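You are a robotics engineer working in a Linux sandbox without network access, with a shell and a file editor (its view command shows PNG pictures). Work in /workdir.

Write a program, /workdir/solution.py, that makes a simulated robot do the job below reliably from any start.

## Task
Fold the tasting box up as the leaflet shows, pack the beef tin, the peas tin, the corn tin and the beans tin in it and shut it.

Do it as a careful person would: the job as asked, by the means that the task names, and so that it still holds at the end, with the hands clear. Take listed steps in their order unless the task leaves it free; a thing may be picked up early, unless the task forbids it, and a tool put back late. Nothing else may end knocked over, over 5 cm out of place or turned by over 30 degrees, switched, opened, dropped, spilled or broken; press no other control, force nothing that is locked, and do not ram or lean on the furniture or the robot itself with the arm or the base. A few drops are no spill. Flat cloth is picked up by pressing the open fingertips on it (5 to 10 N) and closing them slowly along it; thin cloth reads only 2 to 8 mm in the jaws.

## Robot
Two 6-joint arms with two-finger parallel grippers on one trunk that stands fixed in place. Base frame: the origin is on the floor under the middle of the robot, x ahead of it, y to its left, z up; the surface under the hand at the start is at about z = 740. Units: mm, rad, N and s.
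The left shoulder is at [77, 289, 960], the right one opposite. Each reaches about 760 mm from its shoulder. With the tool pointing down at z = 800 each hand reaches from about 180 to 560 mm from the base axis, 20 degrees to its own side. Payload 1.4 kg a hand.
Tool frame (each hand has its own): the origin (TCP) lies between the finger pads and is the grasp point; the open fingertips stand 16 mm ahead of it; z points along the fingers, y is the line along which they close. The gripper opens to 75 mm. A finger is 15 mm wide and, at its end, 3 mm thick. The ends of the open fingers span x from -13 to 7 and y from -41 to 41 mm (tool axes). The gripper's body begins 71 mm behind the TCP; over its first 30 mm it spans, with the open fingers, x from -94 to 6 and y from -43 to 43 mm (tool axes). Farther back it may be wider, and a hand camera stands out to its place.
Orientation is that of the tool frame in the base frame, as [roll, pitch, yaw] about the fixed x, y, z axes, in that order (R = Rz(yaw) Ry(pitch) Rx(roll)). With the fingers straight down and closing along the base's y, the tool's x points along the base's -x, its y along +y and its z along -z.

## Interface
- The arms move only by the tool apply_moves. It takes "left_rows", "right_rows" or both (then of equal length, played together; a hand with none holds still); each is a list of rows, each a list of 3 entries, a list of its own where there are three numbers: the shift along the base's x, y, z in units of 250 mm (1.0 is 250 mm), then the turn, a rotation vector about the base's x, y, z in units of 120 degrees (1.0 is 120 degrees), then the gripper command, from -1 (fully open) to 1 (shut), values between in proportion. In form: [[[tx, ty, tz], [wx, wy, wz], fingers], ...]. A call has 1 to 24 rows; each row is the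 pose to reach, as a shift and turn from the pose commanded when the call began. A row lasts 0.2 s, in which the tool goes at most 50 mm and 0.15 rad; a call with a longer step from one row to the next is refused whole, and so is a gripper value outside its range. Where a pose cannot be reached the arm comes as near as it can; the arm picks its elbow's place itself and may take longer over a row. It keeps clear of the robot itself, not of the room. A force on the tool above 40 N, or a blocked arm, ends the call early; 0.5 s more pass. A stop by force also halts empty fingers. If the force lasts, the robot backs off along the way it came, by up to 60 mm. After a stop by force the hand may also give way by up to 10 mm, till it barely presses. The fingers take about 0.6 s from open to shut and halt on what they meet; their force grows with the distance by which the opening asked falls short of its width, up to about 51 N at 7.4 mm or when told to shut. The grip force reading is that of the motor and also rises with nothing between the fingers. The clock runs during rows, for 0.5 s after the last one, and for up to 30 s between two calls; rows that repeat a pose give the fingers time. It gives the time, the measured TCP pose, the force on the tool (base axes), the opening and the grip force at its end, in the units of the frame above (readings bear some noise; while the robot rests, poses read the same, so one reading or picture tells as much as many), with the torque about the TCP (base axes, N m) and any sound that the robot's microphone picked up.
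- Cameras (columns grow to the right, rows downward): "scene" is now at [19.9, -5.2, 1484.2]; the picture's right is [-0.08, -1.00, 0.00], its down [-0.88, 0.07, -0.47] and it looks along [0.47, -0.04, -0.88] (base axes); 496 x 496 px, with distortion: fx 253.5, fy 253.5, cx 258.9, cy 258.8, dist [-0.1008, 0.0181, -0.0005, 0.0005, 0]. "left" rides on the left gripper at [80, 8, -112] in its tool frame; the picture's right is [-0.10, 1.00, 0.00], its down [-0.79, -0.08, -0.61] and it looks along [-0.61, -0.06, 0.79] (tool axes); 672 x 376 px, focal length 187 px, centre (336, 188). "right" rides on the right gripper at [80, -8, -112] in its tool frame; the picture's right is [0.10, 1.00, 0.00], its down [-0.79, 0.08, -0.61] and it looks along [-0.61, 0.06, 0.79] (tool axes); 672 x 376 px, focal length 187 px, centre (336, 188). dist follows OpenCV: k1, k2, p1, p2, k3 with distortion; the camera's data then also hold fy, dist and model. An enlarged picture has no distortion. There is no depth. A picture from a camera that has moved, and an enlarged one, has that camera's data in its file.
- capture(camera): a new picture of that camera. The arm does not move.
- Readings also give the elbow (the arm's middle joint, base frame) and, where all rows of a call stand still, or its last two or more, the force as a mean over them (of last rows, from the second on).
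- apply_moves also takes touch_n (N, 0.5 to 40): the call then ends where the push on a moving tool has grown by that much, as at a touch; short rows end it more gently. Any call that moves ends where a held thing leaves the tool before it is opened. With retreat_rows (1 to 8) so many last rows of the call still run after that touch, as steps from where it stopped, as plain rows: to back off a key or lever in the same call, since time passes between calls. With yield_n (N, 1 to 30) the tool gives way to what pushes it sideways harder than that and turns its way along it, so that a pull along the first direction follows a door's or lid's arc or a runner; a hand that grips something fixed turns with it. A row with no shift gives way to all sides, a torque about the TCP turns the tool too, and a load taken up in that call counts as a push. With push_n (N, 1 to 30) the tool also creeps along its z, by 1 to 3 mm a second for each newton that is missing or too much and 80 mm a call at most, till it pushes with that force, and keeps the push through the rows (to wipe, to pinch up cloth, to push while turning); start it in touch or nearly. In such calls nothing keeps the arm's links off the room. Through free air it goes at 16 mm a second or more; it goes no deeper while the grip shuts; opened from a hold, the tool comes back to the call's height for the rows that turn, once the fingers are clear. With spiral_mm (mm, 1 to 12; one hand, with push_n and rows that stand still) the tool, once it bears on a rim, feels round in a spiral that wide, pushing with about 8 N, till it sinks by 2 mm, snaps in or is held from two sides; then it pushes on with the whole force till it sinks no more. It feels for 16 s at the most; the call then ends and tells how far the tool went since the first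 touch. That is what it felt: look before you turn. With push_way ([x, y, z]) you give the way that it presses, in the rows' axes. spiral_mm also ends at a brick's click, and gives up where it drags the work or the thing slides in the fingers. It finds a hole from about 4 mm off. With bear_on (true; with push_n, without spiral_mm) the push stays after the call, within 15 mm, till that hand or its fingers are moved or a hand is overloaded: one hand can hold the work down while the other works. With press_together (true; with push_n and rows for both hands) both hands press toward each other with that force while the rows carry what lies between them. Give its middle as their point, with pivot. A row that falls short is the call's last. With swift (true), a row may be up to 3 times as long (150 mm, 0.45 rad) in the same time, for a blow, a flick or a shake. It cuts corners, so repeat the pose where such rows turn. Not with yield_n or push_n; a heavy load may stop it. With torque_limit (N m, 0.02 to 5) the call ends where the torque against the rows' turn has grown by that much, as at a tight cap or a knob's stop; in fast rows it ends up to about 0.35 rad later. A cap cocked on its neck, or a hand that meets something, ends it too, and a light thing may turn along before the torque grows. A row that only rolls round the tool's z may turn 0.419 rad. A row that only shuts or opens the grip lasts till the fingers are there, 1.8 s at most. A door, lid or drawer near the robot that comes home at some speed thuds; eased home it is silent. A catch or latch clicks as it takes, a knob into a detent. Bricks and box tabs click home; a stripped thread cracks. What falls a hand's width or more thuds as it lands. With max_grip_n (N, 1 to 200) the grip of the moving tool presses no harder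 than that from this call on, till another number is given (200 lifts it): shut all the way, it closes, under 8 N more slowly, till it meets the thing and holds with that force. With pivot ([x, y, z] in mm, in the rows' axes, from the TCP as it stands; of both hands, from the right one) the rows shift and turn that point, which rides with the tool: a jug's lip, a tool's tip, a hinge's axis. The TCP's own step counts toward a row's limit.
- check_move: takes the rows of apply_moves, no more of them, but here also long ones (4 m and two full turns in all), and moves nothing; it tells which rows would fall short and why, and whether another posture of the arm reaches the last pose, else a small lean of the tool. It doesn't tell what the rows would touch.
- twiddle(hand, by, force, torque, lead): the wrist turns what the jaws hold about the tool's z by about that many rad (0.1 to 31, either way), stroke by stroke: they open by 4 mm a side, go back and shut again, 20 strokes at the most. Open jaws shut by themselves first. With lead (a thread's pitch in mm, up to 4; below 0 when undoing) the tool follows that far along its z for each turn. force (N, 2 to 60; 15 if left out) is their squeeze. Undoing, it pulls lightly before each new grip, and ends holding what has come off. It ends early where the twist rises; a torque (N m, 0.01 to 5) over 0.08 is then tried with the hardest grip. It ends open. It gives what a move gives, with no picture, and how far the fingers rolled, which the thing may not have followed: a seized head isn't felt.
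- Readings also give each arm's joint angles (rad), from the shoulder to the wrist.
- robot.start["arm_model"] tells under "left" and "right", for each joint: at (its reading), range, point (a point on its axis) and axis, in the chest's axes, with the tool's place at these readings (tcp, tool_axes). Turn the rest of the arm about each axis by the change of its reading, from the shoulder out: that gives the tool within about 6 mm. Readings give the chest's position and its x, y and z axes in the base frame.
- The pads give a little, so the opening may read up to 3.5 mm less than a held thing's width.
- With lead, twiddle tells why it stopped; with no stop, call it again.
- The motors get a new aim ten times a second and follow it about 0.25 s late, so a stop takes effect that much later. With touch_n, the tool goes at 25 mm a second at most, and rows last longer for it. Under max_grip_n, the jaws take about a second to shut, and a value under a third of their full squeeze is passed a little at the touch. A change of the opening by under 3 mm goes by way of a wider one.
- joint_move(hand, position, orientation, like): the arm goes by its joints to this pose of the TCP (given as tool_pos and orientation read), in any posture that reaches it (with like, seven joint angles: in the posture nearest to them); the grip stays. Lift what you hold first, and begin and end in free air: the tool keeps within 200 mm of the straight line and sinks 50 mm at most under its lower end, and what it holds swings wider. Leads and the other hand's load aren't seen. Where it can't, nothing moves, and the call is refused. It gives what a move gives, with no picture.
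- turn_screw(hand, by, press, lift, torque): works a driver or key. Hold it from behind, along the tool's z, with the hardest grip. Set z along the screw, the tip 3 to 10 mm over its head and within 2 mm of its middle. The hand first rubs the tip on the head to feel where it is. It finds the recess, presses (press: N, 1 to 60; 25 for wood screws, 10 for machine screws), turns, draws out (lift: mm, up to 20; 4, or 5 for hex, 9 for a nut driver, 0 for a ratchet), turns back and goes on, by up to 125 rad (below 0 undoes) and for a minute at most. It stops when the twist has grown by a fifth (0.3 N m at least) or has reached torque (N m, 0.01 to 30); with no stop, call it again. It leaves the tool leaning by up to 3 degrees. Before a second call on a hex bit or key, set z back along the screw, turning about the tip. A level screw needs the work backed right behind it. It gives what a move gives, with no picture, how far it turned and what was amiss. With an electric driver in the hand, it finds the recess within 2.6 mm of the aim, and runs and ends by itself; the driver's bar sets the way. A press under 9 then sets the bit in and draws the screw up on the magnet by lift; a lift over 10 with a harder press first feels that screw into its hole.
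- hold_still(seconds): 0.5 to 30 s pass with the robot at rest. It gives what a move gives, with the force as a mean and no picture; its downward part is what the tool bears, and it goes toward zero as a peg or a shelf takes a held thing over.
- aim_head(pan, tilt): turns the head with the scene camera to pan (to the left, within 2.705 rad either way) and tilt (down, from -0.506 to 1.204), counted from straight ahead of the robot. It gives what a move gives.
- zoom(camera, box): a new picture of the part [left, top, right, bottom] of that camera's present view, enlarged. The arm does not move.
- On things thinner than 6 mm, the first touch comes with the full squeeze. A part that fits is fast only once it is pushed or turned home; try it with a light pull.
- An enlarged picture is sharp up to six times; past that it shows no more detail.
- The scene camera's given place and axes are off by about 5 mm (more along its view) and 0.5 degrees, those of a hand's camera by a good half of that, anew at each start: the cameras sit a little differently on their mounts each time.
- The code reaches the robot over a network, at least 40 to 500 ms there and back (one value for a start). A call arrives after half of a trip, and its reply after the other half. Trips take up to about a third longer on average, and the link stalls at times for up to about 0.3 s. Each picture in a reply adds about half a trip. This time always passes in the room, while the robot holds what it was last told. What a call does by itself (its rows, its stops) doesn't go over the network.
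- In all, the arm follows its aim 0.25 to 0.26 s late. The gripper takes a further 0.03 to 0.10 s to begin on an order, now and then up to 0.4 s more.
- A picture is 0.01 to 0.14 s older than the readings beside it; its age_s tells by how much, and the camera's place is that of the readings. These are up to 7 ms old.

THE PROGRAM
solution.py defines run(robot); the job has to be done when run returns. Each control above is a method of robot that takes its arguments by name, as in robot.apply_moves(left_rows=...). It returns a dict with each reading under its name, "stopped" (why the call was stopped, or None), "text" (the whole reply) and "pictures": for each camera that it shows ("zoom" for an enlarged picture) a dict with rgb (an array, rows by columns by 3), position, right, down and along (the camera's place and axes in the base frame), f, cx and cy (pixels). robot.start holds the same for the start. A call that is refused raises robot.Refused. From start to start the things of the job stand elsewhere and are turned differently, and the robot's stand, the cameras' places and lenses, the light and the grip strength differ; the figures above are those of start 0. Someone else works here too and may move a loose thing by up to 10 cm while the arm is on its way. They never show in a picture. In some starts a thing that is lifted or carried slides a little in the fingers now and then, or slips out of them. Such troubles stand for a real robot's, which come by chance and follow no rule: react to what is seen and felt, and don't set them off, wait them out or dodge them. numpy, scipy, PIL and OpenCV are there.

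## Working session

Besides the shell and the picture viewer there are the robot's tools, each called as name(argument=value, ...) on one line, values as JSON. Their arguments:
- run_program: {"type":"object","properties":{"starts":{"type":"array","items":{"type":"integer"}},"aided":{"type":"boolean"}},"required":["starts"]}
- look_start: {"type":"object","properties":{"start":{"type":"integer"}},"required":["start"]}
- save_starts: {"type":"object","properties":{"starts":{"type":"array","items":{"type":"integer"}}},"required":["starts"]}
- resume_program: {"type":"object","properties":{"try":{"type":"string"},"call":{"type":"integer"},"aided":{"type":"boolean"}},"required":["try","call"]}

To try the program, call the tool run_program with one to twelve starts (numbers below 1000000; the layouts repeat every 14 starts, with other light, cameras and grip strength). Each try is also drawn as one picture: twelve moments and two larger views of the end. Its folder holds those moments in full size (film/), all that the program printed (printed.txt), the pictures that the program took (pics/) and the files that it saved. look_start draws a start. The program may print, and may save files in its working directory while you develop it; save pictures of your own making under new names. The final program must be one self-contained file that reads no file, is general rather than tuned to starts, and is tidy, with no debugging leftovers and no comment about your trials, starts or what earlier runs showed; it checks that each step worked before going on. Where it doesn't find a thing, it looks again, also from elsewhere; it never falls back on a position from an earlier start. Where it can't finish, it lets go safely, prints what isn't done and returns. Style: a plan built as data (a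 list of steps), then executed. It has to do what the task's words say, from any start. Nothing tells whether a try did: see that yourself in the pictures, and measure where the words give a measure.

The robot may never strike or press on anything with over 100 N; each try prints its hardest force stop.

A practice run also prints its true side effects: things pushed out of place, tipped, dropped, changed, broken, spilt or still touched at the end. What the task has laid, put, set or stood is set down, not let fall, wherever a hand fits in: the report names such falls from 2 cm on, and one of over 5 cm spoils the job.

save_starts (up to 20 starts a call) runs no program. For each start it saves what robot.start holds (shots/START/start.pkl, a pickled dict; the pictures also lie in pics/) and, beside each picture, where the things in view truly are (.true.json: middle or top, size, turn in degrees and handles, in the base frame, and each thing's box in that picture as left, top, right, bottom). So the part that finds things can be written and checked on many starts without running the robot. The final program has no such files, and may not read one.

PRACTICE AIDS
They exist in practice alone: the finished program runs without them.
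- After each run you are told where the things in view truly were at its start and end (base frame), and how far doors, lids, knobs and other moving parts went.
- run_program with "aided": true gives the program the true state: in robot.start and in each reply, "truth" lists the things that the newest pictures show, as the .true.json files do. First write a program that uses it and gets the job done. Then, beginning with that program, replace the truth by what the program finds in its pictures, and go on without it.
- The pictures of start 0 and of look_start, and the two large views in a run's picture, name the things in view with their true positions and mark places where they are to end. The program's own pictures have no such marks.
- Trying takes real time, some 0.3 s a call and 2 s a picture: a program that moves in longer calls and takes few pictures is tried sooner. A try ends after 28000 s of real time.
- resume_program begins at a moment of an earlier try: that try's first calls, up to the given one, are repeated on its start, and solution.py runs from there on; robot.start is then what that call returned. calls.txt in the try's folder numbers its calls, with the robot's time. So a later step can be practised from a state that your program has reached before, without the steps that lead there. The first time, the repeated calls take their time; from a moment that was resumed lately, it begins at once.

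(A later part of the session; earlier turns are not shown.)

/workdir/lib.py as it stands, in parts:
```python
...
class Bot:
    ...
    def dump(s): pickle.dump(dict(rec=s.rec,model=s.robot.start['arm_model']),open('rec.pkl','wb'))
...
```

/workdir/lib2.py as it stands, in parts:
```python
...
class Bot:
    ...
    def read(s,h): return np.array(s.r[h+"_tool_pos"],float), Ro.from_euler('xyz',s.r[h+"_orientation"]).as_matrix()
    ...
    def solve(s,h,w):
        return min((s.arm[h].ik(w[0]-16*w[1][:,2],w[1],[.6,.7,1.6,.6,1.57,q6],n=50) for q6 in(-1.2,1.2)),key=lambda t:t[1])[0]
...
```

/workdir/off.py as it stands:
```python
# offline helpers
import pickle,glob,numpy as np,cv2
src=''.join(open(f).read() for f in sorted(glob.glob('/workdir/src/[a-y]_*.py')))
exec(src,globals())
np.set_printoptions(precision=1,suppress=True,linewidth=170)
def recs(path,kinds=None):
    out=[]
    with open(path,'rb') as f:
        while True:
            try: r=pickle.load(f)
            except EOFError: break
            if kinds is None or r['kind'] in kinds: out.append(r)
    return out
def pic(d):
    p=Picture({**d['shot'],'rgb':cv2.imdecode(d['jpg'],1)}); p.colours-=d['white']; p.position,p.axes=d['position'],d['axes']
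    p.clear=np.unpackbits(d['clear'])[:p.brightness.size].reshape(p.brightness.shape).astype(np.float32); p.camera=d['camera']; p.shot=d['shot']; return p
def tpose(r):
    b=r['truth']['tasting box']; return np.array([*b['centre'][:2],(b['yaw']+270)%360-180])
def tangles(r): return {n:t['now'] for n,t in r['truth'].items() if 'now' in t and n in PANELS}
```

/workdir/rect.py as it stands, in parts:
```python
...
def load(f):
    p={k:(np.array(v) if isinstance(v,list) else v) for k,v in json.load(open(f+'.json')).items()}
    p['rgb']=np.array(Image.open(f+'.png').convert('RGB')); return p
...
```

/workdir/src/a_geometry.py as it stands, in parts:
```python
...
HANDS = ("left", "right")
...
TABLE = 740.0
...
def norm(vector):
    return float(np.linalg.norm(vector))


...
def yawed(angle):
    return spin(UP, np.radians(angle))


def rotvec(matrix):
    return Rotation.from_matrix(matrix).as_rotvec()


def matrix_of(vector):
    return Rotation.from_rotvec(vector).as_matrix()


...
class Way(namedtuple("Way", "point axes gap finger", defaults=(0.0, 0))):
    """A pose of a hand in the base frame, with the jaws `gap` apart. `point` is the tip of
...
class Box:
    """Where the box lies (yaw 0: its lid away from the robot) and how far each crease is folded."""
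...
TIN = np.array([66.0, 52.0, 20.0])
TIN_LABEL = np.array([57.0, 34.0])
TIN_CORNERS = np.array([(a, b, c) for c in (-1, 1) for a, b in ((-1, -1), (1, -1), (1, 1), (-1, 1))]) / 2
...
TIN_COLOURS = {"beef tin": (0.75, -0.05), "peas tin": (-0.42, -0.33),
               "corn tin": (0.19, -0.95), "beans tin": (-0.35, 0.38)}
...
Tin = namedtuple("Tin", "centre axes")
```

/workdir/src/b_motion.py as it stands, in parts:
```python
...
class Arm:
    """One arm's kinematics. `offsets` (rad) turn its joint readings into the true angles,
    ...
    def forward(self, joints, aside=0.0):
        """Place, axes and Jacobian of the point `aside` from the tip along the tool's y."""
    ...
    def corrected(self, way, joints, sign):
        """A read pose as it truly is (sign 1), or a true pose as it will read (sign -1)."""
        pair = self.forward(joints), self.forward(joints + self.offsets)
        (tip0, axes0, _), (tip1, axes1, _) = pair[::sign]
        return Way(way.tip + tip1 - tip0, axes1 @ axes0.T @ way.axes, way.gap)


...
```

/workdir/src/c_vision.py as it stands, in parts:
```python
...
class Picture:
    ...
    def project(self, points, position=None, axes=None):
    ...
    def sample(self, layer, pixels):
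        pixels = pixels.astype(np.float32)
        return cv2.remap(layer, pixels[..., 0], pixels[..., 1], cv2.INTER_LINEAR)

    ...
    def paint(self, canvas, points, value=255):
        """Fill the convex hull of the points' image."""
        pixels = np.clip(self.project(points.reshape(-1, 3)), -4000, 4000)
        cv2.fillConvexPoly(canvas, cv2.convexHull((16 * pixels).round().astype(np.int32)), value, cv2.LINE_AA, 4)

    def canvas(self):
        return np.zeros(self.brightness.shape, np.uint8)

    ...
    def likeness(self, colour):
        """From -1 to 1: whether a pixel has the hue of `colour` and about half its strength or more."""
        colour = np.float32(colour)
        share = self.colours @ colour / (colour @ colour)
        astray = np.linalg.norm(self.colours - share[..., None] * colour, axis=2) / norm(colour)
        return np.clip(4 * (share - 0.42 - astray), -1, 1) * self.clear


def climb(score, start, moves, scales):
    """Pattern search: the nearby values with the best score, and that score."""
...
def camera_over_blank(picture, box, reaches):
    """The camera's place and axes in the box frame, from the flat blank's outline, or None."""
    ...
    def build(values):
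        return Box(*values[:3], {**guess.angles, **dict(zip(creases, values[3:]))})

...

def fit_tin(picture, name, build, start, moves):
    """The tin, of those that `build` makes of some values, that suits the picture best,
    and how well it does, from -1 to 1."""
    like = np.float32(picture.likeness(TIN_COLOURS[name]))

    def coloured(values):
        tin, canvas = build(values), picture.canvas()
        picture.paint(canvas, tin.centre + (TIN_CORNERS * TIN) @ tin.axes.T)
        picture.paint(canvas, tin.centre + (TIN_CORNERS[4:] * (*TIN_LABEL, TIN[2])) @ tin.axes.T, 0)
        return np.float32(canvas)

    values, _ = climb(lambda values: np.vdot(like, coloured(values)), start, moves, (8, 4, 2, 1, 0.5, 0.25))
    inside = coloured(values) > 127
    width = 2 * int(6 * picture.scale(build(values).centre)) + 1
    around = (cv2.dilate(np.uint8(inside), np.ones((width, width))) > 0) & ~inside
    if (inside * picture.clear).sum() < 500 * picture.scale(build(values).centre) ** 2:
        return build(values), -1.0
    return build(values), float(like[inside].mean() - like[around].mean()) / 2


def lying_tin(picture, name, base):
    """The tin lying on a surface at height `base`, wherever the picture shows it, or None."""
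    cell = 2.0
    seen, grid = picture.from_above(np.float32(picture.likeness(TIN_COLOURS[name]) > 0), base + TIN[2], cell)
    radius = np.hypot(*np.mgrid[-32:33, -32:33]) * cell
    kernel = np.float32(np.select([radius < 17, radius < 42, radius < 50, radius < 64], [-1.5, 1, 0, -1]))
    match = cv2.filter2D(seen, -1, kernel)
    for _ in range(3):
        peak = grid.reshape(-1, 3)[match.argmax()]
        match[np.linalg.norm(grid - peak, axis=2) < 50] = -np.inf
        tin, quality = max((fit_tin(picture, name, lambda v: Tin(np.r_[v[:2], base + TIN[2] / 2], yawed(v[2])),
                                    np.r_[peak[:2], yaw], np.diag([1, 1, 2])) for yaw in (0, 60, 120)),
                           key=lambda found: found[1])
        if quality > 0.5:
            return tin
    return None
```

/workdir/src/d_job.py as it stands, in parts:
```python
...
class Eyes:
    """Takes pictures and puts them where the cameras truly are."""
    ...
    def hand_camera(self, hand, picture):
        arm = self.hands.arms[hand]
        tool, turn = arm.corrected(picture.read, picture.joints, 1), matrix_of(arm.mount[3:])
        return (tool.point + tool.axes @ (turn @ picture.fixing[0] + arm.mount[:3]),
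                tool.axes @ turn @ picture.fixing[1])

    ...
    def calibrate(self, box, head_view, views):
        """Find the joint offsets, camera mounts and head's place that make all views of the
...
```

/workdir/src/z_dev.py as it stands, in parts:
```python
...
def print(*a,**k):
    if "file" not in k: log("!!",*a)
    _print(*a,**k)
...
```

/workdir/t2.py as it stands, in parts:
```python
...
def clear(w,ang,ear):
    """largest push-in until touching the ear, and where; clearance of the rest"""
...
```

View /workdir/runs/061_start0/film.png

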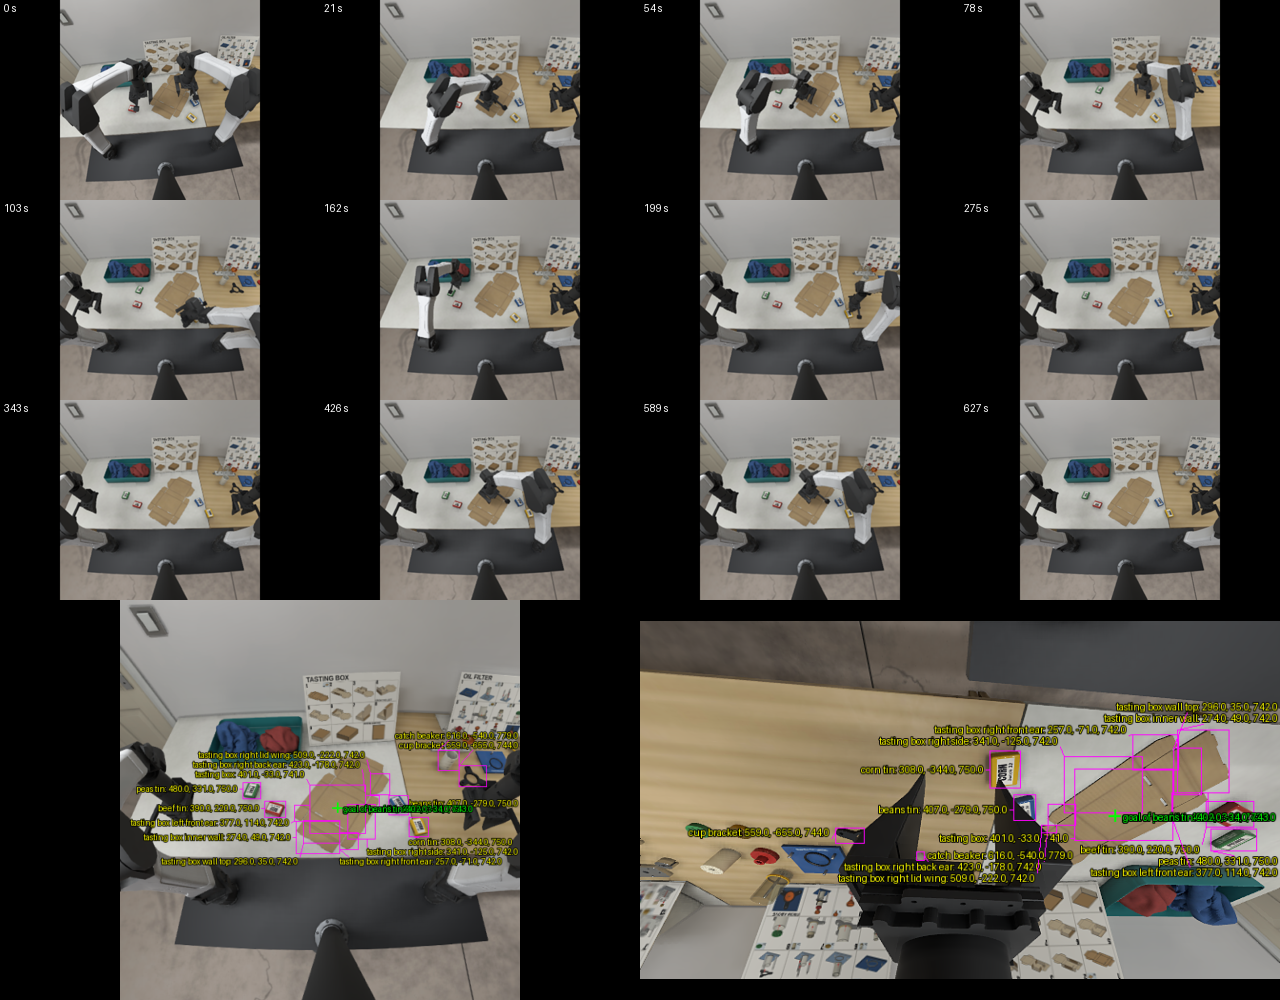

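```bash
cd /workdir; for s in 0 10 9 3; do cp runs/061_start$s/rec.pkl data/rec061_$s.pkl; done; cat > t12.py <<'E'
# extract camera-in-box sightings from cal records
from off import *
import sys,os
out=pickle.load(open('data/sights.pkl','rb')) if os.path.exists('data/sights.pkl') else {}
for path in sys.argv[1:]:
    r=recs(path,['cal'])[0]; arms={h:Arm(r['model'][h],np.array(r['chest'])) for h in HANDS}
    class H: pass
    e=Eyes.__new__(Eyes); e.hands=H(); e.hands.arms=arms; e.head_turn,e.head_shift=np.eye(3),np.zeros(3); e.capture=lambda c:None
    pics=[pic(d) for d in r['pics']]; views=[]
    for p,(h,fx,j,rd) in zip(pics[1:],r['views']): p.fixing,p.joints,p.read=fx,j,Way(*rd); views.append((h,p))
    b,used=e.calibrate(Box(*r['box']),pics[0],views); S=[]
    for h,p in views:
        p.position,p.axes=e.hand_camera(h,p); seen=camera_over_blank(p,b,(8,4,3))
        if seen: S.append((h,p.fixing,p.joints,tuple(p.read),seen))
    out[os.path.basename(path)[3:-4]]=dict(S=S,true=tpose(r),model=r['model'],chest=r['chest'],head=(pics[0].position,pics[0].axes,camera_over_blank(pics[0],Box(*r['box']),(8,4,3))),blank=b.pose)
    print(path,len(S),b.pose-tpose(r))
pickle.dump(out,open('data/sights.pkl','wb'))
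E
python3 t12.py data/rec061_*.pkl
cat > t13.py <<'E'
from off import *
D=pickle.load(open('data/sights.pkl','rb'))
for k,d in D.items():
    B=Box(*d['true']); print(k)
    for hand in HANDS:
        arm=Arm(d['model'][hand],np.array(d['chest'])); S=[s for s in d['S'] if s[0]==hand]
        def res(x,mode):
            arm.offsets=x[:6]*0.04; m=x[6:12]*np.r_[[2.5]*3,[.005]*3]; R=[]
            Rb=matrix_of(x[12:15]*0.03) if 'r' in mode else np.eye(3); tb=x[15:18]*10 if 't' in mode else np.zeros(3); sh=arm.points[0]
            for h,fx,j,rd,seen in S:
                tool=arm.corrected(Way(*rd),j,1); T=matrix_of(m[3:])
                pos=tool.point+tool.axes@(T@fx[0]+m[:3]); ax=tool.axes@T@fx[1]
                pos=sh+Rb@(pos-sh)+tb; ax=Rb@ax
                turn=B.axes@seen[1]@ax.T; lever=rd[0]-pos
                R.append(np.r_[B.origin+B.axes@seen[0]+turn@lever-pos-lever,150*rotvec(turn)])
            return np.array(R)
        for mode in ('','t','rt'):
            x=least_squares(lambda x:np.r_[res(x,mode).ravel()/1.4,x],np.zeros(18),loss='soft_l1',f_scale=2).x; R=res(x,mode)
            print(' ',hand[0],'%-2s'%mode,'rms',np.sqrt((R**2).mean(0)),'off',np.degrees(x[:6]*.04),'mount',x[6:9]*2.5,'base',np.degrees(x[12:15]*.03),x[15:]*10)
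E
python3 t13.py
```

```text
data/rec061_0.pkl 29 [12.4 11.6  1.7]
data/rec061_10.pkl 30 [-3.2  2.9  0.2]
data/rec061_3.pkl 30 [  0.9 -16.2  -3.1]
data/rec061_9.pkl 29 [ 9.5 -6.9 -1.4]
061_0
  l    rms [1.  1.4 1.1 0.5 0.8 0.4] off [ 0.7  0.1  0.7 -1.6  1.9  0.8] mount [-1.4  2.1  1.2] base [0. 0. 0.] [0. 0. 0.]
  l t  rms [1.  1.3 1.1 0.5 0.7 0.4] off [ 0.5 -0.2  0.5 -1.2  1.9  0.6] mount [-1.4  2.3  0.3] base [-0.  0.  0.] [-1.  -1.4 -3.5]
  l rt rms [0.9 1.2 1.  0.5 0.7 0.4] off [ 0.4  0.7  0.3 -1.2  1.7  0.7] mount [-1.5  2.4 -0.1] base [-0.3 -0.7 -0.1] [-1.2 -1.3 -3.5]
  r    rms [3.1 4.9 2.3 1.1 1.3 0.7] off [ 1.2 -3.   4.7 -6.3 -0.2  0.6] mount [-0.1 -2.5 -3.1] base [0. 0. 0.] [0. 0. 0.]
  r t  rms [0.9 1.1 0.9 0.7 0.7 0.4] off [-0.4 -0.4  0.4 -4.5 -0.4 -0.8] mount [-0.4 -1.3 -2.4] base [ 0. -0.  0.] [-18.9   2.   -0.7]
  r rt rms [0.8 0.9 0.9 0.6 0.8 0.4] off [-0.2  0.8 -0.1 -4.2 -0.3 -0.7] mount [-0.6 -1.3 -2.8] base [ 0.4 -0.9 -0.1] [-19.6   1.3  -2. ]
061_10
  l    rms [1.9 2.6 1.6 0.7 0.8 0.6] off [ 0.2  1.1 -0.9  1.   1.8  0.1] mount [-1.2 -0.1  0.9] base [0. 0. 0.] [0. 0. 0.]
  l t  rms [1.4 1.5 0.9 0.7 0.9 0.6] off [-0.  -0.6  0.5  1.3  1.8 -0.1] mount [-1.5  1.1 -2.1] base [ 0. -0. -0.] [ 4.6 -5.9 -7.5]
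  l rt rms [1.3 1.4 0.9 0.7 1.  0.6] off [ 0.   0.4  0.2  1.5  1.8 -0. ] mount [-1.6  1.1 -2.3] base [-0.4 -0.7  0. ] [ 4.3 -5.5 -8.3]
  r    rms [1.8 1.1 1.2 0.6 0.7 0.5] off [ 0.4  0.6 -0.7  0.7  1.6  1.7] mount [ 2.4  1.7 -2.8] base [0. 0. 0.] [0. 0. 0.]
  r t  rms [1.7 0.8 1.  0.6 0.7 0.5] off [ 0.4 -0.2 -0.3  1.1  1.6  1.7] mount [ 2.3  1.3 -4.5] base [-0.  0.  0.] [ 1.7  2.2 -5.1]
  r rt rms [1.6 0.8 1.  0.6 0.8 0.5] off [ 0.3  0.  -0.4  1.2  1.8  1.7] mount [ 2.2  1.3 -4.6] base [ 0.2 -0.1  0.2] [ 1.7  2.1 -5.6]
061_3
  l    rms [2.7 3.6 2.  1.2 1.  0.7] off [ 0.3 -2.2  4.1 -5.3 -1.3  0.8] mount [1.  1.3 0.5] base [0. 0. 0.] [0. 0. 0.]
  l t  rms [1.3 1.  1.5 0.9 0.6 0.6] off [-0.6 -0.4  0.2 -3.3 -1.3  0. ] mount [0.9 0.4 0.9] base [ 0. -0. -0.] [-14.4   0.9  -3.9]
  l rt rms [1.1 0.7 1.2 0.6 0.6 0.6] off [-0.4  1.6 -0.4 -3.3 -1.7  0.1] mount [0.8 0.5 0.5] base [-0.3 -1.5  0.2] [-15.7   1.7  -3.9]
  r    rms [2.9 5.4 2.9 1.3 1.3 0.9] off [-2.3  3.5 -3.4  4.7 -1.6 -0.9] mount [-1.6  2.9  2.1] base [0. 0. 0.] [0. 0. 0.]
  r t  rms [1.6 1.9 1.1 0.7 0.8 0.6] off [-0.6 -0.1  0.3  4.8 -1.6  0.5] mount [-1.9  0.4  0.6] base [-0. -0. -0.] [ 19.1  -0.1 -11.1]
  r rt rms [1.5 1.6 1.  0.5 0.8 0.6] off [-0.5  1.4  0.1  4.8 -1.9  0.6] mount [-2.1  0.1  0.2] base [ 0.4 -1.2 -0.2] [ 18.7  -0.4 -10.8]
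061_9
  l    rms [2.7 3.9 2.1 1.1 1.2 0.8] off [ 0.2 -1.9  3.5 -5.  -1.8 -0.3] mount [-1.3  2.9 -0.7] base [0. 0. 0.] [0. 0. 0.]
  l t  rms [1.3 1.3 1.7 0.9 0.7 0.6] off [-0.8 -0.2 -0.3 -2.9 -1.8 -1.2] mount [-1.6  2.  -0.5] base [ 0. -0. -0.] [-14.8  -0.6  -4.7]
  l rt rms [1.1 1.2 1.5 0.8 0.6 0.7] off [-0.6  1.1 -0.7 -2.9 -2.  -1.2] mount [-1.7  2.1 -0.8] base [-0.2 -1.   0.3] [-15.7  -0.1  -4.8]
  r    rms [1.4 1.  1.  0.8 0.7 0.6] off [-0.3  0.3  0.6 -1.4 -0.8  0.3] mount [-3.6  1.7  0.9] base [0. 0. 0.] [0. 0. 0.]
  r t  rms [0.7 0.9 0.9 0.8 0.5 0.6] off [ 0.3  0.2 -0.5 -0.4 -0.6  0.9] mount [-3.6  1.4  0.2] base [-0. -0. -0.] [ 1.4 -5.2 -6.2]
  r rt rms [0.6 0.7 0.6 0.5 0.4 0.6] off [ 0.2  1.4 -0.7 -0.5 -1.   1. ] mount [-3.8  1.2 -0.1] base [ 0.2 -1.   0.1] [ 0.9 -5.5 -5.5]
```

```bash
cd /workdir; cat > t14.py <<'E'
from off import *
D=pickle.load(open('data/sights.pkl','rb'))
sets=[(d,h,Arm(d['model'][h],np.array(d['chest'])),[s for s in d['S'] if s[0]==h]) for d in D.values() for h in HANDS]
def torques(arm,j):
    tip,ax,J=arm.forward(j,0); 
    # torque of a unit weight at a point 120 behind the tip and 30 to -x
    c=ax@np.array([-20,0,-140]); Jc=J[:3]+np.cross(J[3:].T,c).T
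    return -Jc[2]/300
pre=[[torques(a,s[2]) for s in S] for d,h,a,S in sets]
def res(i,x,c):
    d,hand,arm,S=sets[i]; B=Box(*d['true']); m=x[6:12]*np.r_[[2.5]*3,[.005]*3]; R=[]
    for (h,fx,j,rd,seen),tq in zip(S,pre[i]):
        arm.offsets=x[:6]*np.r_[.01,.01,.01,.05,.03,.02]+np.radians(c)*tq
        tool=arm.corrected(Way(*rd),j,1); T=matrix_of(m[3:])
        pos=tool.point+tool.axes@(T@fx[0]+m[:3])+x[12:15]*12; ax=tool.axes@T@fx[1]
        turn=B.axes@seen[1]@ax.T; lever=rd[0]-pos
        R.append(np.r_[B.origin+B.axes@seen[0]+turn@lever-pos-lever,150*rotvec(turn)])
    return np.array(R)
def fit(c,show=False):
    tot=0;A=[]
    for i in range(len(sets)):
        f=least_squares(lambda x:np.r_[res(i,x,c).ravel()/1.0,x],X[i],loss='soft_l1',f_scale=2,max_nfev=6); X[i]=f.x; tot+=f.cost; R=res(i,f.x,c); A.append(R)
        if show: print(np.sqrt((R**2).mean(0)),'off',np.degrees(f.x[:6]*np.r_[.01,.01,.01,.05,.03,.02]),'mount',f.x[6:9]*2.5,'t',f.x[12:]*12)
    return tot,np.sqrt((np.vstack(A)**2).mean(0)),A
X=[np.zeros(15) for _ in sets]
print(fit(np.zeros(6),True)[:2])
for c in ([0,1,0,0,0,0],[0,0,1,0,0,0],[0,0,0,2,0,0],[0,0,0,0,2,0],[0,.5,.5,2,2,0],[0,1,1,4,4,0]): print(c,fit(np.array(c))[:2])
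A=fit(np.zeros(6))[2]
for hand in (0,1):
    L=[a for a in A[hand::2] if len(a)==15]; print(np.mean(L,axis=0).T)
E
python3 t14.py
```

```text
[0.9 1.4 1.1 0.6 0.8 0.4] off [ 0.4  0.   0.2 -1.1  1.8  0.5] mount [-1.3  2.   0.4] t [-2.2 -1.4 -3.6]
[0.9 1.1 0.8 0.7 0.7 0.4] off [-0.3 -0.3  0.2 -4.4 -0.3 -0.7] mount [-0.4 -1.3 -2.6] t [-19.2   1.8  -0.7]
[1.4 1.7 0.9 0.7 1.  0.6] off [ 0.  -0.3  0.1  1.4  1.9 -0.1] mount [-1.3  0.7 -1.7] t [ 3.8 -5.  -6.8]
[1.7 0.7 0.9 0.6 0.8 0.5] off [ 0.4 -0.1 -0.3  1.1  1.6  1.6] mount [ 2.4  1.3 -5.1] t [ 1.7  2.7 -5.4]
[1.4 1.1 1.5 1.  0.7 0.7] off [-0.2 -0.2 -0.1 -3.4 -1.1  0.3] mount [0.7 0.1 0.3] t [-14.6   3.1  -4.1]
[1.6 1.9 1.1 0.7 0.8 0.6] off [-0.6 -0.1  0.1  5.1 -1.6  0.5] mount [-2.   0.3  0.7] t [ 19.   -0.6 -11.9]
[1.3 1.3 1.7 0.9 0.6 0.6] off [-0.8 -0.2 -0.2 -3.  -1.8 -1.2] mount [-1.6  2.  -0.5] t [-14.6  -0.3  -4.7]
[0.7 0.8 0.9 0.8 0.5 0.6] off [ 0.3  0.1 -0.4 -0.4 -0.7  0.9] mount [-3.8  1.5  0.3] t [ 1.4 -5.  -6.3]
(np.float64(321.33668487144894), array([1.3, 1.3, 1.2, 0.8, 0.7, 0.6]))
[0, 1, 0, 0, 0, 0] (np.float64(363.64269685872), array([1. , 1.3, 1.4, 0.8, 0.8, 0.6]))
[0, 0, 1, 0, 0, 0] (np.float64(335.92331095686444), array([1.3, 1.2, 1.4, 0.8, 0.6, 0.6]))
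[0, 0, 0, 2, 0, 0] (np.float64(335.25320106311347), array([1.3, 1.3, 1.3, 0.8, 0.6, 0.6]))
[0, 0, 0, 0, 2, 0] (np.float64(313.1181151887561), array([1.3, 1.2, 1.2, 0.8, 0.7, 0.6]))
[0, 0.5, 0.5, 2, 2, 0] (np.float64(327.11806275474424), array([1.2, 1.3, 1.2, 0.8, 0.6, 0.6]))
[0, 1, 1, 4, 4, 0] (np.float64(470.5859995075077), array([1.3, 1.4, 1.7, 1.1, 0.9, 0.6]))
[[ 1.3  0.2  2.4 -0.  -1.4 -1.6 -2.3 -0.6  0.6  0.1  0.9  0.4  1.1  2.5 -0.9]
 [-0.1  1.   0.3  0.2  0.8  0.1 -0.6 -1.  -0.3  0.5  0.5  1.   1.2 -0.8 -4.4]
 [ 0.4  0.9  0.5 -0.8 -0.9 -2.8 -0.1 -1.7 -1.2  0.9  0.6  5.2  0.8  3.1 -0.2]
 [-0.4  0.3  1.5 -0.5  0.1 -0.1  0.1  0.1  0.6  0.5  0.9  1.2 -0.3 -0.8 -0.7]
 [-0.6 -0.6 -0.2 -0.4  0.3  0.4  0.4 -0.5 -0.   0.1 -0.1  0.2 -0.1  0.3 -1.2]
 [-0.3  0.1  0.5  0.2  0.3  0.8 -0.6 -0.1 -0.8  0.5 -0.1 -0.1 -0.9 -0.   0.3]]
[[ 1.6  0.4  3.4  0.5 -0.9 -0.5 -1.1  0.3  0.6  0.7  1.5  0.7  1.1  2.7 -0.2]
 [-0.5 -1.3  0.7 -0.2 -1.1 -0.   0.3  0.6 -0.  -0.9 -0.9 -1.  -0.3  2.   4. ]
 [ 0.3  0.1  0.5 -1.2 -1.7 -2.8 -0.3 -1.5 -0.9  1.   0.6  3.6 -0.2  0.8  0.2]
 [ 0.2 -0.1 -1.8  0.4 -0.  -0.2  0.1 -0.3 -1.  -0.3 -0.1 -0.1  0.1  1.1  0.4]
 [-0.6 -0.5 -0.6 -0.5  0.4  0.8  0.6 -0.3 -0.2  0.4  0.2  0.1 -0.3 -0.6 -1.5]
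 [ 0.1  0.1 -0.7  0.  -0.  -0.2  0.9  0.7  0.4 -0.4  0.2 -0.3  0.5 -0.3 -0.4]]
```

```bash
cd /workdir; cat > t15.py <<'E'
from off import *
np.set_printoptions(precision=2)
D=pickle.load(open('data/sights.pkl','rb'))
sets=[(d,h,Arm(d['model'][h],np.array(d['chest'])),[s for s in d['S'] if s[0]==h]) for d in D.values() for h in HANDS]
P=np.r_[.01,.01,.01,.05,.03,.02]
def feats(arm,S,k):
    j=S[k][2]; tip,ax,J=arm.forward(j,0); c=ax@np.array([-20,0,-140]); Jc=J[:3]+np.cross(J[3:].T,c).T; tq=-Jc[2]/300
    dq=np.tanh((j-S[k-1][2])/0.02) if k else np.zeros(6)
    return dict(tq=tq,sg=np.tanh(tq/0.03),dq=dq,q=j-np.array([.6,.7,1.6,.6,1.57,0]))
def res(i,x,extra=None):
    d,hand,arm,S=sets[i]; B=Box(*d['true']); m=x[6:12]*np.r_[[2.5]*3,[.005]*3]; R=[]
    for k,(h,fx,j,rd,seen) in enumerate(S):
        arm.offsets=x[:6]*P+(0 if extra is None else extra[k])
        tool=arm.corrected(Way(*rd),j,1); T=matrix_of(m[3:])
        pos=tool.point+tool.axes@(T@fx[0]+m[:3])+x[12:15]*12; ax=tool.axes@T@fx[1]
        turn=B.axes@seen[1]@ax.T; lever=rd[0]-pos
        R.append(np.r_[B.origin+B.axes@seen[0]+turn@lever-pos-lever,150*rotvec(turn)])
    return np.array(R).ravel()
blocks=[]
for i,(d,h,arm,S) in enumerate(sets):
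    f=least_squares(lambda x:np.r_[res(i,x),x],np.zeros(15),max_nfev=6); r0=res(i,f.x); F=[feats(arm,S,k) for k in range(len(S))]; cols={}
    for name in F[0]:
        for jn in range(6):
            e=np.zeros((len(S),6)); e[:,jn]=[np.radians(ff[name][jn])*.1 for ff in F]; cols[name,jn]=np.r_[(res(i,f.x,e)-r0)*10,np.zeros(15)]
    Q=np.eye(len(f.fun))-f.jac@np.linalg.pinv(f.jac); blocks.append((Q@f.fun,{k:Q@v for k,v in cols.items()}))
y=np.concatenate([b[0] for b in blocks]); print('base',(y**2).sum())
for names in (['tq'],['sg'],['dq'],['q'],['tq','dq'],['tq','sg','dq','q']):
    keys=[(n,j) for n in names for j in range(6)]; A=np.array([np.concatenate([b[1][k] for b in blocks]) for k in keys]).T
    c=np.linalg.solve(A.T@A+.05*np.eye(len(keys)),-A.T@y); print(names,round(((y+A@c)**2).sum()),c)
E
python3 t15.py
```

```text
base 758.1927630603757
['tq'] 671 [ 0.    0.    1.66 -0.67  3.4   0.82]
['sg'] 746 [ 0.   -0.28  0.24  0.07  0.07  0.08]
['dq'] 667 [-0.09 -0.09 -0.15 -0.2  -0.1  -0.09]
['q'] 592 [-0.52 -0.84 -0.79 -0.55 -0.29  0.04]
['tq', 'dq'] 622 [ 0.   -0.05  1.41 -1.3   2.2   0.39 -0.06 -0.06 -0.13 -0.19 -0.06 -0.07]
['tq', 'sg', 'dq', 'q'] 535 [ 0.    0.48 -0.41 -0.84  7.88 -1.16  0.   -1.1   0.94  0.02 -0.44  0.08 -0.01 -0.04 -0.07 -0.12 -0.08 -0.12 -0.4  -1.02 -0.75 -0.58  0.08  0.09]
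```

```bash
cd /workdir; cat > t16.py <<'E'
from off import *
ims=[]; seen=set()
for path in sorted(glob.glob('data/rec061_*.pkl')):
    for r in recs(path,['tin']):
        if r['found'] is None: continue
        t=Tin(*r['found']); key=(path,r['name'],r['pics'][0]['camera'],int(t.centre[0]>600))
        if key in seen: continue
        seen.add(key); p=pic(r['pics'][0]); a,b=np.meshgrid(np.arange(-45,45,.7),np.arange(-38,38,.7))
        g=t.centre+np.stack([a,b,0*a+10],-1)@t.axes.T; im=p.sample(cv2.imdecode(r['pics'][0]['jpg'],1),p.project(g)); ims.append(im)
while len(ims)%9: ims.append(ims[0]*0)
cv2.imwrite('/tmp/v.png',np.vstack([np.hstack(ims[i:i+9]) for i in range(0,len(ims),9)])[...,::-1])
E
python3 t16.py
```

```text
(no output)
```

View /tmp/v.png

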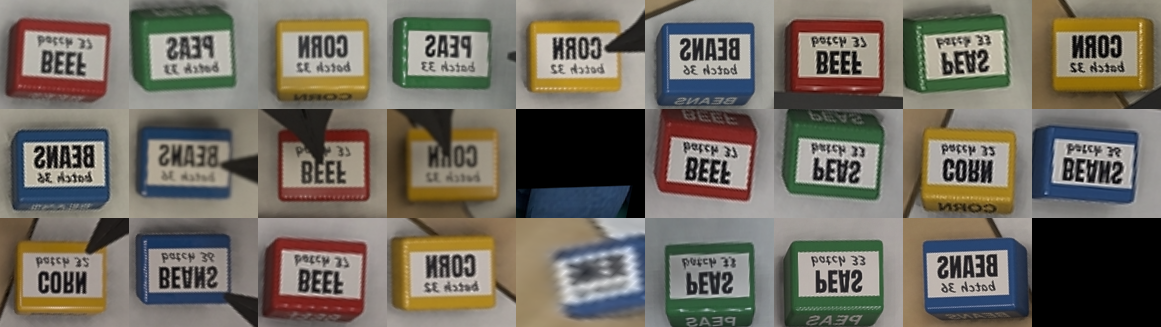

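```bash
cd /workdir; python3 - <<'E'
s=open('src/c_vision.py').read()
a=s.index('def fit_tin('); b=s.index('def lying_tin(')
s=s[:a]+'''def fit_tin(picture, name, build, start, moves):
    """The tin, of those that `build` makes of some values, that suits the picture best,
    and how well its coloured body and its white label do, from -1 to 1."""
    like = np.float32(picture.likeness(TIN_COLOURS[name]))

    def drawn(tin):
        body, label = picture.canvas(), picture.canvas()
        picture.paint(body, tin.centre + (TIN_CORNERS * TIN) @ tin.axes.T)
        picture.paint(label, tin.centre + (TIN_CORNERS[4:] * (*TIN_LABEL, TIN[2])) @ tin.axes.T)
        return cv2.subtract(body, label), label

    values, _ = climb(lambda values: np.vdot(like, np.float32(drawn(build(values))[0])),
                      start, moves, (8, 4, 2, 1, 0.5, 0.25))
    tin = build(values)
    body, label = ((part > 127) & (picture.clear > 0) for part in drawn(tin))
    scale = picture.scale(tin.centre)
    if min(body.sum(), label.sum()) < 700 * scale ** 2:
        return tin, -1.0
    around = (cv2.dilate(np.uint8(body), np.ones((2 * int(6 * scale) + 1,) * 2)) > 0) & ~body
    paper = (np.linalg.norm(picture.colours, axis=2) < 0.25) & (picture.brightness > 0.8 * picture.brightness[body].mean())
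    return tin, float(min((like[body].mean() - like[around].mean()) / 2, 2.5 * paper[label].mean()))


'''+s[b:]
open('src/c_vision.py','w').write(s)
s=open('src/a_geometry.py').read(); s=s.replace('[57.0, 34.0]','[54.0, 33.0]'); open('src/a_geometry.py','w').write(s)
E
cat > t17.py <<'E'
import off,sys,time
from off import *
Q=[]; _f=off.fit_tin
def ft(*a):
    r=_f(*a); Q.append(r[1]); return r
off.fit_tin=ft
for path in sys.argv[1:]:
    last=None
    for r in recs(path,['tin']):
        p=pic(r['pics'][0]); g=r['truth'].get(r['name'])
        if g is None: continue
        key=(r['name'],p.camera,tuple(np.round(g['centre'])),round(p.focal[0]))
        if key in (last:=last or set()): continue
        last.add(key); px=p.project(np.array(g['centre'])); inpic=np.all(px>0) and np.all(px<p.brightness.shape[::-1])
        Q.clear(); t0=time.time(); t=lying_tin(p,r['name'],TABLE)
        if t is None and not inpic and max(Q)<0.3: continue
        print(path[8:-4],r['n'],r['name'][:-4],p.camera,'%.1fpx/mm'%p.scale(np.array(g['centre'])),'in' if inpic else 'OUT','q%.2f'%max(Q),None if t is None else np.r_[(t.centre-g['centre'])[:2],(np.degrees(np.arctan2(t.axes[1,0],t.axes[0,0]))-g['yaw']+90)%180-90],'%.1fs'%(time.time()-t0))
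E
python3 t17.py data/rec061_0.pkl data/rec061_10.pkl data/rec061_9.pkl
```

```text
061_0 113 beef scene 0.8px/mm in q0.57 [6.8 9.2 0. ] 0.3s
061_0 113 peas scene 0.8px/mm in q0.56 [ 6.  12.8  2. ] 0.3s
061_0 114 corn scene 0.9px/mm in q0.64 [17.   7.   1.5] 0.2s
061_0 114 beans scene 0.8px/mm in q0.51 [18. 11.  4.] 0.2s
061_0 120 beans left 0.5px/mm in q0.39 None 0.5s
061_0 124 peas left 1.1px/mm in q0.64 [ 6.8 14.2  0. ] 0.3s
061_0 152 beef scene 1.7px/mm in q0.63 [7.  9.8 0. ] 0.3s
061_0 152 peas scene 1.6px/mm in q0.63 [ 3.5 11.5  2. ] 0.3s
061_0 156 corn right 1.0px/mm in q0.58 [16.  8.  3.] 0.2s
061_0 172 corn scene 1.6px/mm in q0.67 [20.5  8.8  3. ] 0.2s
061_0 172 beans scene 1.5px/mm in q0.57 [17.8 11.   4. ] 0.2s
061_0 338 beef scene 1.6px/mm in q0.62 [7.  9.5 1. ] 0.2s
061_0 338 peas scene 1.5px/mm in q0.62 [ 3.  11.8  0. ] 0.2s
061_10 112 beef scene 0.9px/mm in q0.59 [-3.  2. -4.] 0.2s
061_10 112 peas scene 0.8px/mm in q0.61 [-5.  3.  4.] 0.2s
061_10 113 corn scene 0.9px/mm in q0.73 [0.2 1.8 1. ] 0.3s
061_10 113 beans scene 0.9px/mm in q0.58 [-1.   4.2  1. ] 0.2s
061_10 117 beans right 1.0px/mm in q0.54 [0.  4.5 0.5] 0.2s
061_10 135 corn scene 1.5px/mm in q0.75 [0.5 1.5 1.5] 0.2s
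061_10 135 beans scene 1.4px/mm in q0.59 [0.5 3.5 0. ] 0.2s
061_10 139 beef left 0.9px/mm in q0.59 [-6.5  2.   0. ] 0.2s
061_10 161 beef scene 1.4px/mm in q0.59 [-3.2  2.5  0.5] 0.2s
061_10 161 peas scene 1.3px/mm in q0.66 [-5.5  3.2  3. ] 0.3s
061_10 165 corn right 0.9px/mm in q0.58 [-3.2  0.8  1. ] 0.2s
061_10 187 corn scene 1.5px/mm in q0.71 [0.8 3.5 3. ] 0.3s
061_10 187 beans scene 1.5px/mm in q0.60 [ 0.2  3.8 -1. ] 0.3s
061_10 279 corn scene 2.0px/mm in q0.71 [0.8 3.2 3. ] 0.3s
061_9 113 beef scene 0.8px/mm in q0.56 [13.8 -5.8 -4. ] 0.3s
061_9 113 peas scene 0.7px/mm in q0.50 [ 13.  -10.5   3. ] 0.3s
061_9 114 corn scene 0.8px/mm in q0.68 [ 5.  -6.   0.5] 0.3s
061_9 114 beans scene 0.7px/mm in q0.50 None 0.6s
061_9 120 peas left 0.5px/mm in q0.41 None 0.6s
061_9 120 beans left 0.4px/mm in q0.51 [-0.5 -1.5 10. ] 0.6s
061_9 148 beef scene 1.7px/mm in q0.62 [13.8 -6.  -4. ] 0.3s
061_9 148 peas scene 1.6px/mm in q0.59 [14.  -8.5  2. ] 0.3s
061_9 152 beans right 1.1px/mm in q0.40 None 0.7s
061_9 178 corn scene 1.6px/mm in q0.74 [ 5.  -5.8  1. ] 0.3s
061_9 178 beans scene 1.5px/mm in q0.59 [ 5.  -6.5  2. ] 0.2s
061_9 348 beef scene 1.7px/mm in q0.62 [14. -6. -4.] 0.3s
061_9 348 peas scene 1.6px/mm in q0.59 [14.  -8.5  2. ] 0.3s
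```

```bash
cd /workdir; cat > t18.py <<'E'
from off import *
ims=[]
want=[('061_0',114,'beans'),('061_0',152,'peas'),('061_0',156,'corn'),('061_9',148,'beef'),('061_9',152,'beans'),('061_9',114,'beans'),('061_10',187,'corn'),('061_10',117,'beans')]
for run,n,name in want:
    name+=' tin'; r=[r for r in recs(f'data/rec{run}.pkl',['tin']) if r['n']==n and r['name']==name][0]; p=pic(r['pics'][0]); g=r['truth'][name]
    t,q=fit_tin(p,name,lambda v:Tin(np.r_[v[:2],750],yawed(v[2])),np.r_[g['centre'][:2],g['yaw']]+([12,8,0] if run=='061_0' else [6,-6,0] if run=='061_9' else 0),np.diag([1,1,2]))
    c=p.project(t.centre); R=55*p.scale(t.centre); k=80/R; M=np.array([[k,0,80-k*c[0]],[0,k,80-k*c[1]]])
    im=cv2.warpAffine(cv2.imdecode(r['pics'][0]['jpg'],1),M,(160,160)); like=p.likeness(TIN_COLOURS[name]); L=cv2.cvtColor(cv2.warpAffine(np.uint8(127+127*like),M,(160,160)),cv2.COLOR_GRAY2RGB)
    for P in (t.centre+(TIN_CORNERS*TIN)@t.axes.T,t.centre+(TIN_CORNERS[4:]*(*TIN_LABEL,20))@t.axes.T):
        px=p.project(P)*k+M[:,2]; cv2.polylines(L,[cv2.convexHull(px.round().astype(np.int32))],True,(255,0,0),1)
    ims.append(np.vstack([im,L])); cv=p.canvas(); p.paint(cv,t.centre+(TIN_CORNERS*TIN)@t.axes.T); p.paint(cv,t.centre+(TIN_CORNERS[4:]*(*TIN_LABEL,20))@t.axes.T,0); cv=cv2.erode(cv,np.ones((3,3)))
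    print(run,name,p.camera,round(q,2),np.percentile(p.colours[cv>127],[25,50,75],axis=0).round(2).tolist(),g['size'])
cv2.imwrite('/tmp/v.png',np.hstack(ims)[...,::-1])
E
python3 t18.py
```

```text
061_0 beans tin scene 0.51 [[-0.41, 0.13], [-0.24, 0.31], [-0.09, 0.42]] [66.0, 52.0, 20.0]
061_0 peas tin scene 0.63 [[-0.55, -0.41], [-0.38, -0.31], [-0.15, -0.13]] [66.0, 52.0, 20.0]
061_0 corn tin right 0.58 [[0.14, -1.17], [0.19, -0.87], [0.21, -0.45]] [66.0, 52.0, 20.0]
061_9 beef tin scene 0.62 [[0.31, -0.08], [0.73, -0.04], [1.02, -0.01]] [66.0, 52.0, 20.0]
061_9 beans tin right 0.39 [[-0.35, 0.0], [-0.18, 0.26], [-0.0, 0.4]] [66.0, 52.0, 20.0]
061_9 beans tin scene 0.5 [[-0.36, 0.11], [-0.27, 0.33], [-0.07, 0.4]] [66.0, 52.0, 20.0]
061_10 corn tin scene 0.71 [[0.21, -1.56], [0.22, -1.25], [0.23, -0.79]] [66.0, 52.0, 20.0]
061_10 beans tin right 0.54 [[-0.48, 0.12], [-0.29, 0.35], [-0.07, 0.44]] [66.0, 52.0, 20.0]
```

View /tmp/v.png

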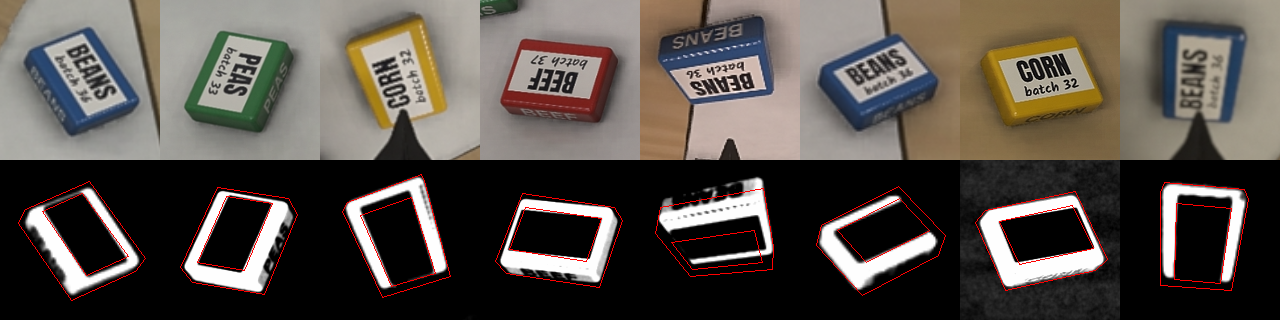

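```bash
cd /workdir; python3 - <<'E'
s=open('src/c_vision.py').read()
a=s.index('def fit_tin('); b=s.index('def lying_tin(')
s=s[:a]+'''def fit_tin(picture, name, build, start, moves):
    """The tin, of those that `build` makes of some values, that suits the picture best,
    and how well its coloured top and its white label do, from -1 to 1."""
    like = np.float32(picture.likeness(TIN_COLOURS[name]))
    lettered = np.maximum(like, -0.1)

    def drawn(tin):
        parts = picture.canvas(), picture.canvas(), picture.canvas()
        for part, corners in zip(parts, (TIN_CORNERS * TIN_TOP, TIN_CORNERS[4:] * TIN_TOP, TIN_CORNERS[4:] * TIN_LABEL)):
            picture.paint(part, tin.centre + corners @ tin.axes.T)
        return cv2.subtract(parts[0], parts[1]), cv2.subtract(parts[1], parts[2]), parts[2]

    def score(values):
        sides, rim, _ = drawn(build(values))
        return np.vdot(like, np.float32(rim)) + 0.5 * np.vdot(lettered, np.float32(sides))

    tin = build(climb(score, start, moves, (8, 4, 2, 1, 0.5, 0.25))[0])
    sides, rim, label = ((part > 127) & (picture.clear > 0) for part in drawn(tin))
    scale = picture.scale(tin.centre)
    if min(rim.sum(), label.sum()) < 500 * scale ** 2:
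        return tin, -1.0
    body = sides | rim
    around = (cv2.dilate(np.uint8(body), np.ones((2 * int(8 * scale) + 1,) * 2)) > 0) & ~body
    paper = (np.linalg.norm(picture.colours, axis=2) < 0.25) & (picture.brightness > 0.8 * picture.brightness[rim].mean())
    return tin, float(min((like[rim].mean() - like[around].mean()) / 2, 2.5 * paper[label].mean()))


'''+s[b:]
s=s.replace("np.clip(4 * (share - 0.42 - astray), -1, 1)","np.clip(3 * (share - 0.3 - astray), -1, 1)")
open('src/c_vision.py','w').write(s)
s=open('src/a_geometry.py').read(); s=s.replace('TIN_LABEL = np.array([54.0, 33.0])','TIN_TOP, TIN_LABEL = np.array([64.0, 50.0, 20.0]), np.array([54.0, 32.0, 20.0])'); open('src/a_geometry.py','w').write(s)
E
cat > t19.py <<'E'
import off,sys,time
from off import *
G={'061_0':1.7,'061_9':-1.4,'061_10':.2,'061_3':-3.1}; C=[]
for run in G:
    last=set()
    for r in recs(f'data/rec{run}.pkl',['tin']):
        p=pic(r['pics'][0]); g=r['truth'].get(r['name'])
        if g is None: continue
        key=(r['name'],p.camera,tuple(np.round(g['centre'])),round(p.focal[0])); px=p.project(np.array(g['centre']))
        if key in last or not(np.all(px>20) and np.all(px+20<p.brightness.shape[::-1])) or p.scale(np.array(g['centre']))<.6: continue
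        last.add(key); c=np.array(g['centre']); c[:2]=(yawed(G[run])@(c-(77,0,0))+(77,0,0))[:2]+({'061_0':(10,0),'061_9':(7,2)}.get(run,0)); C.append((p,r['name'],np.r_[c[:2],g['yaw']+G[run]]))
def ev():
    E=[]
    for p,name,st in C:
        t,q=off.fit_tin(p,name,lambda v:Tin(np.r_[v[:2],750],yawed(v[2])),st+(3,-3,7),np.diag([1,1,2])); E.append([(np.degrees(np.arctan2(t.axes[1,0],t.axes[0,0]))-st[2]+90)%180-90,q,*(t.centre[:2]-st[:2])])
    E=np.array(E); return 'yaw rms %.2f max %.1f q min %.2f mean %.2f pos rms %s'%(np.sqrt((E[:,0]**2).mean()),abs(E[:,0]).max(),E[:,1].min(),E[:,1].mean(),E[:,2:].std(0))
print(len(C))
for top,lab in (((64,50),(54,32)),((65,51),(54,32)),((65,51),(55,33)),((66,52),(55,33)),((64,50),(53,31)),((65,51),(56,32)),((63,49),(55,32))):
    off.TIN_TOP=np.array([*top,20.]); off.TIN_LABEL=np.array([*lab,20.]); print(top,lab,ev())
E
python3 t19.py
```

```text
48
(64, 50) (54, 32) yaw rms 0.65 max 1.0 q min 0.59 mean 0.79 pos rms [2.8 1.8]
(65, 51) (54, 32) yaw rms 0.65 max 1.0 q min 0.58 mean 0.77 pos rms [2.7 1.9]
(65, 51) (55, 33) yaw rms 0.82 max 3.0 q min 0.58 mean 0.77 pos rms [2.7 2. ]
(66, 52) (55, 33) yaw rms 0.66 max 1.5 q min 0.56 mean 0.74 pos rms [2.7 2. ]
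(64, 50) (53, 31) yaw rms 0.57 max 1.5 q min 0.58 mean 0.79 pos rms [2.8 1.8]
(65, 51) (56, 32) yaw rms 0.67 max 2.0 q min 0.60 mean 0.78 pos rms [2.7 1.9]
(63, 49) (55, 32) yaw rms 0.62 max 1.0 q min 0.61 mean 0.81 pos rms [2.9 1.7]
```

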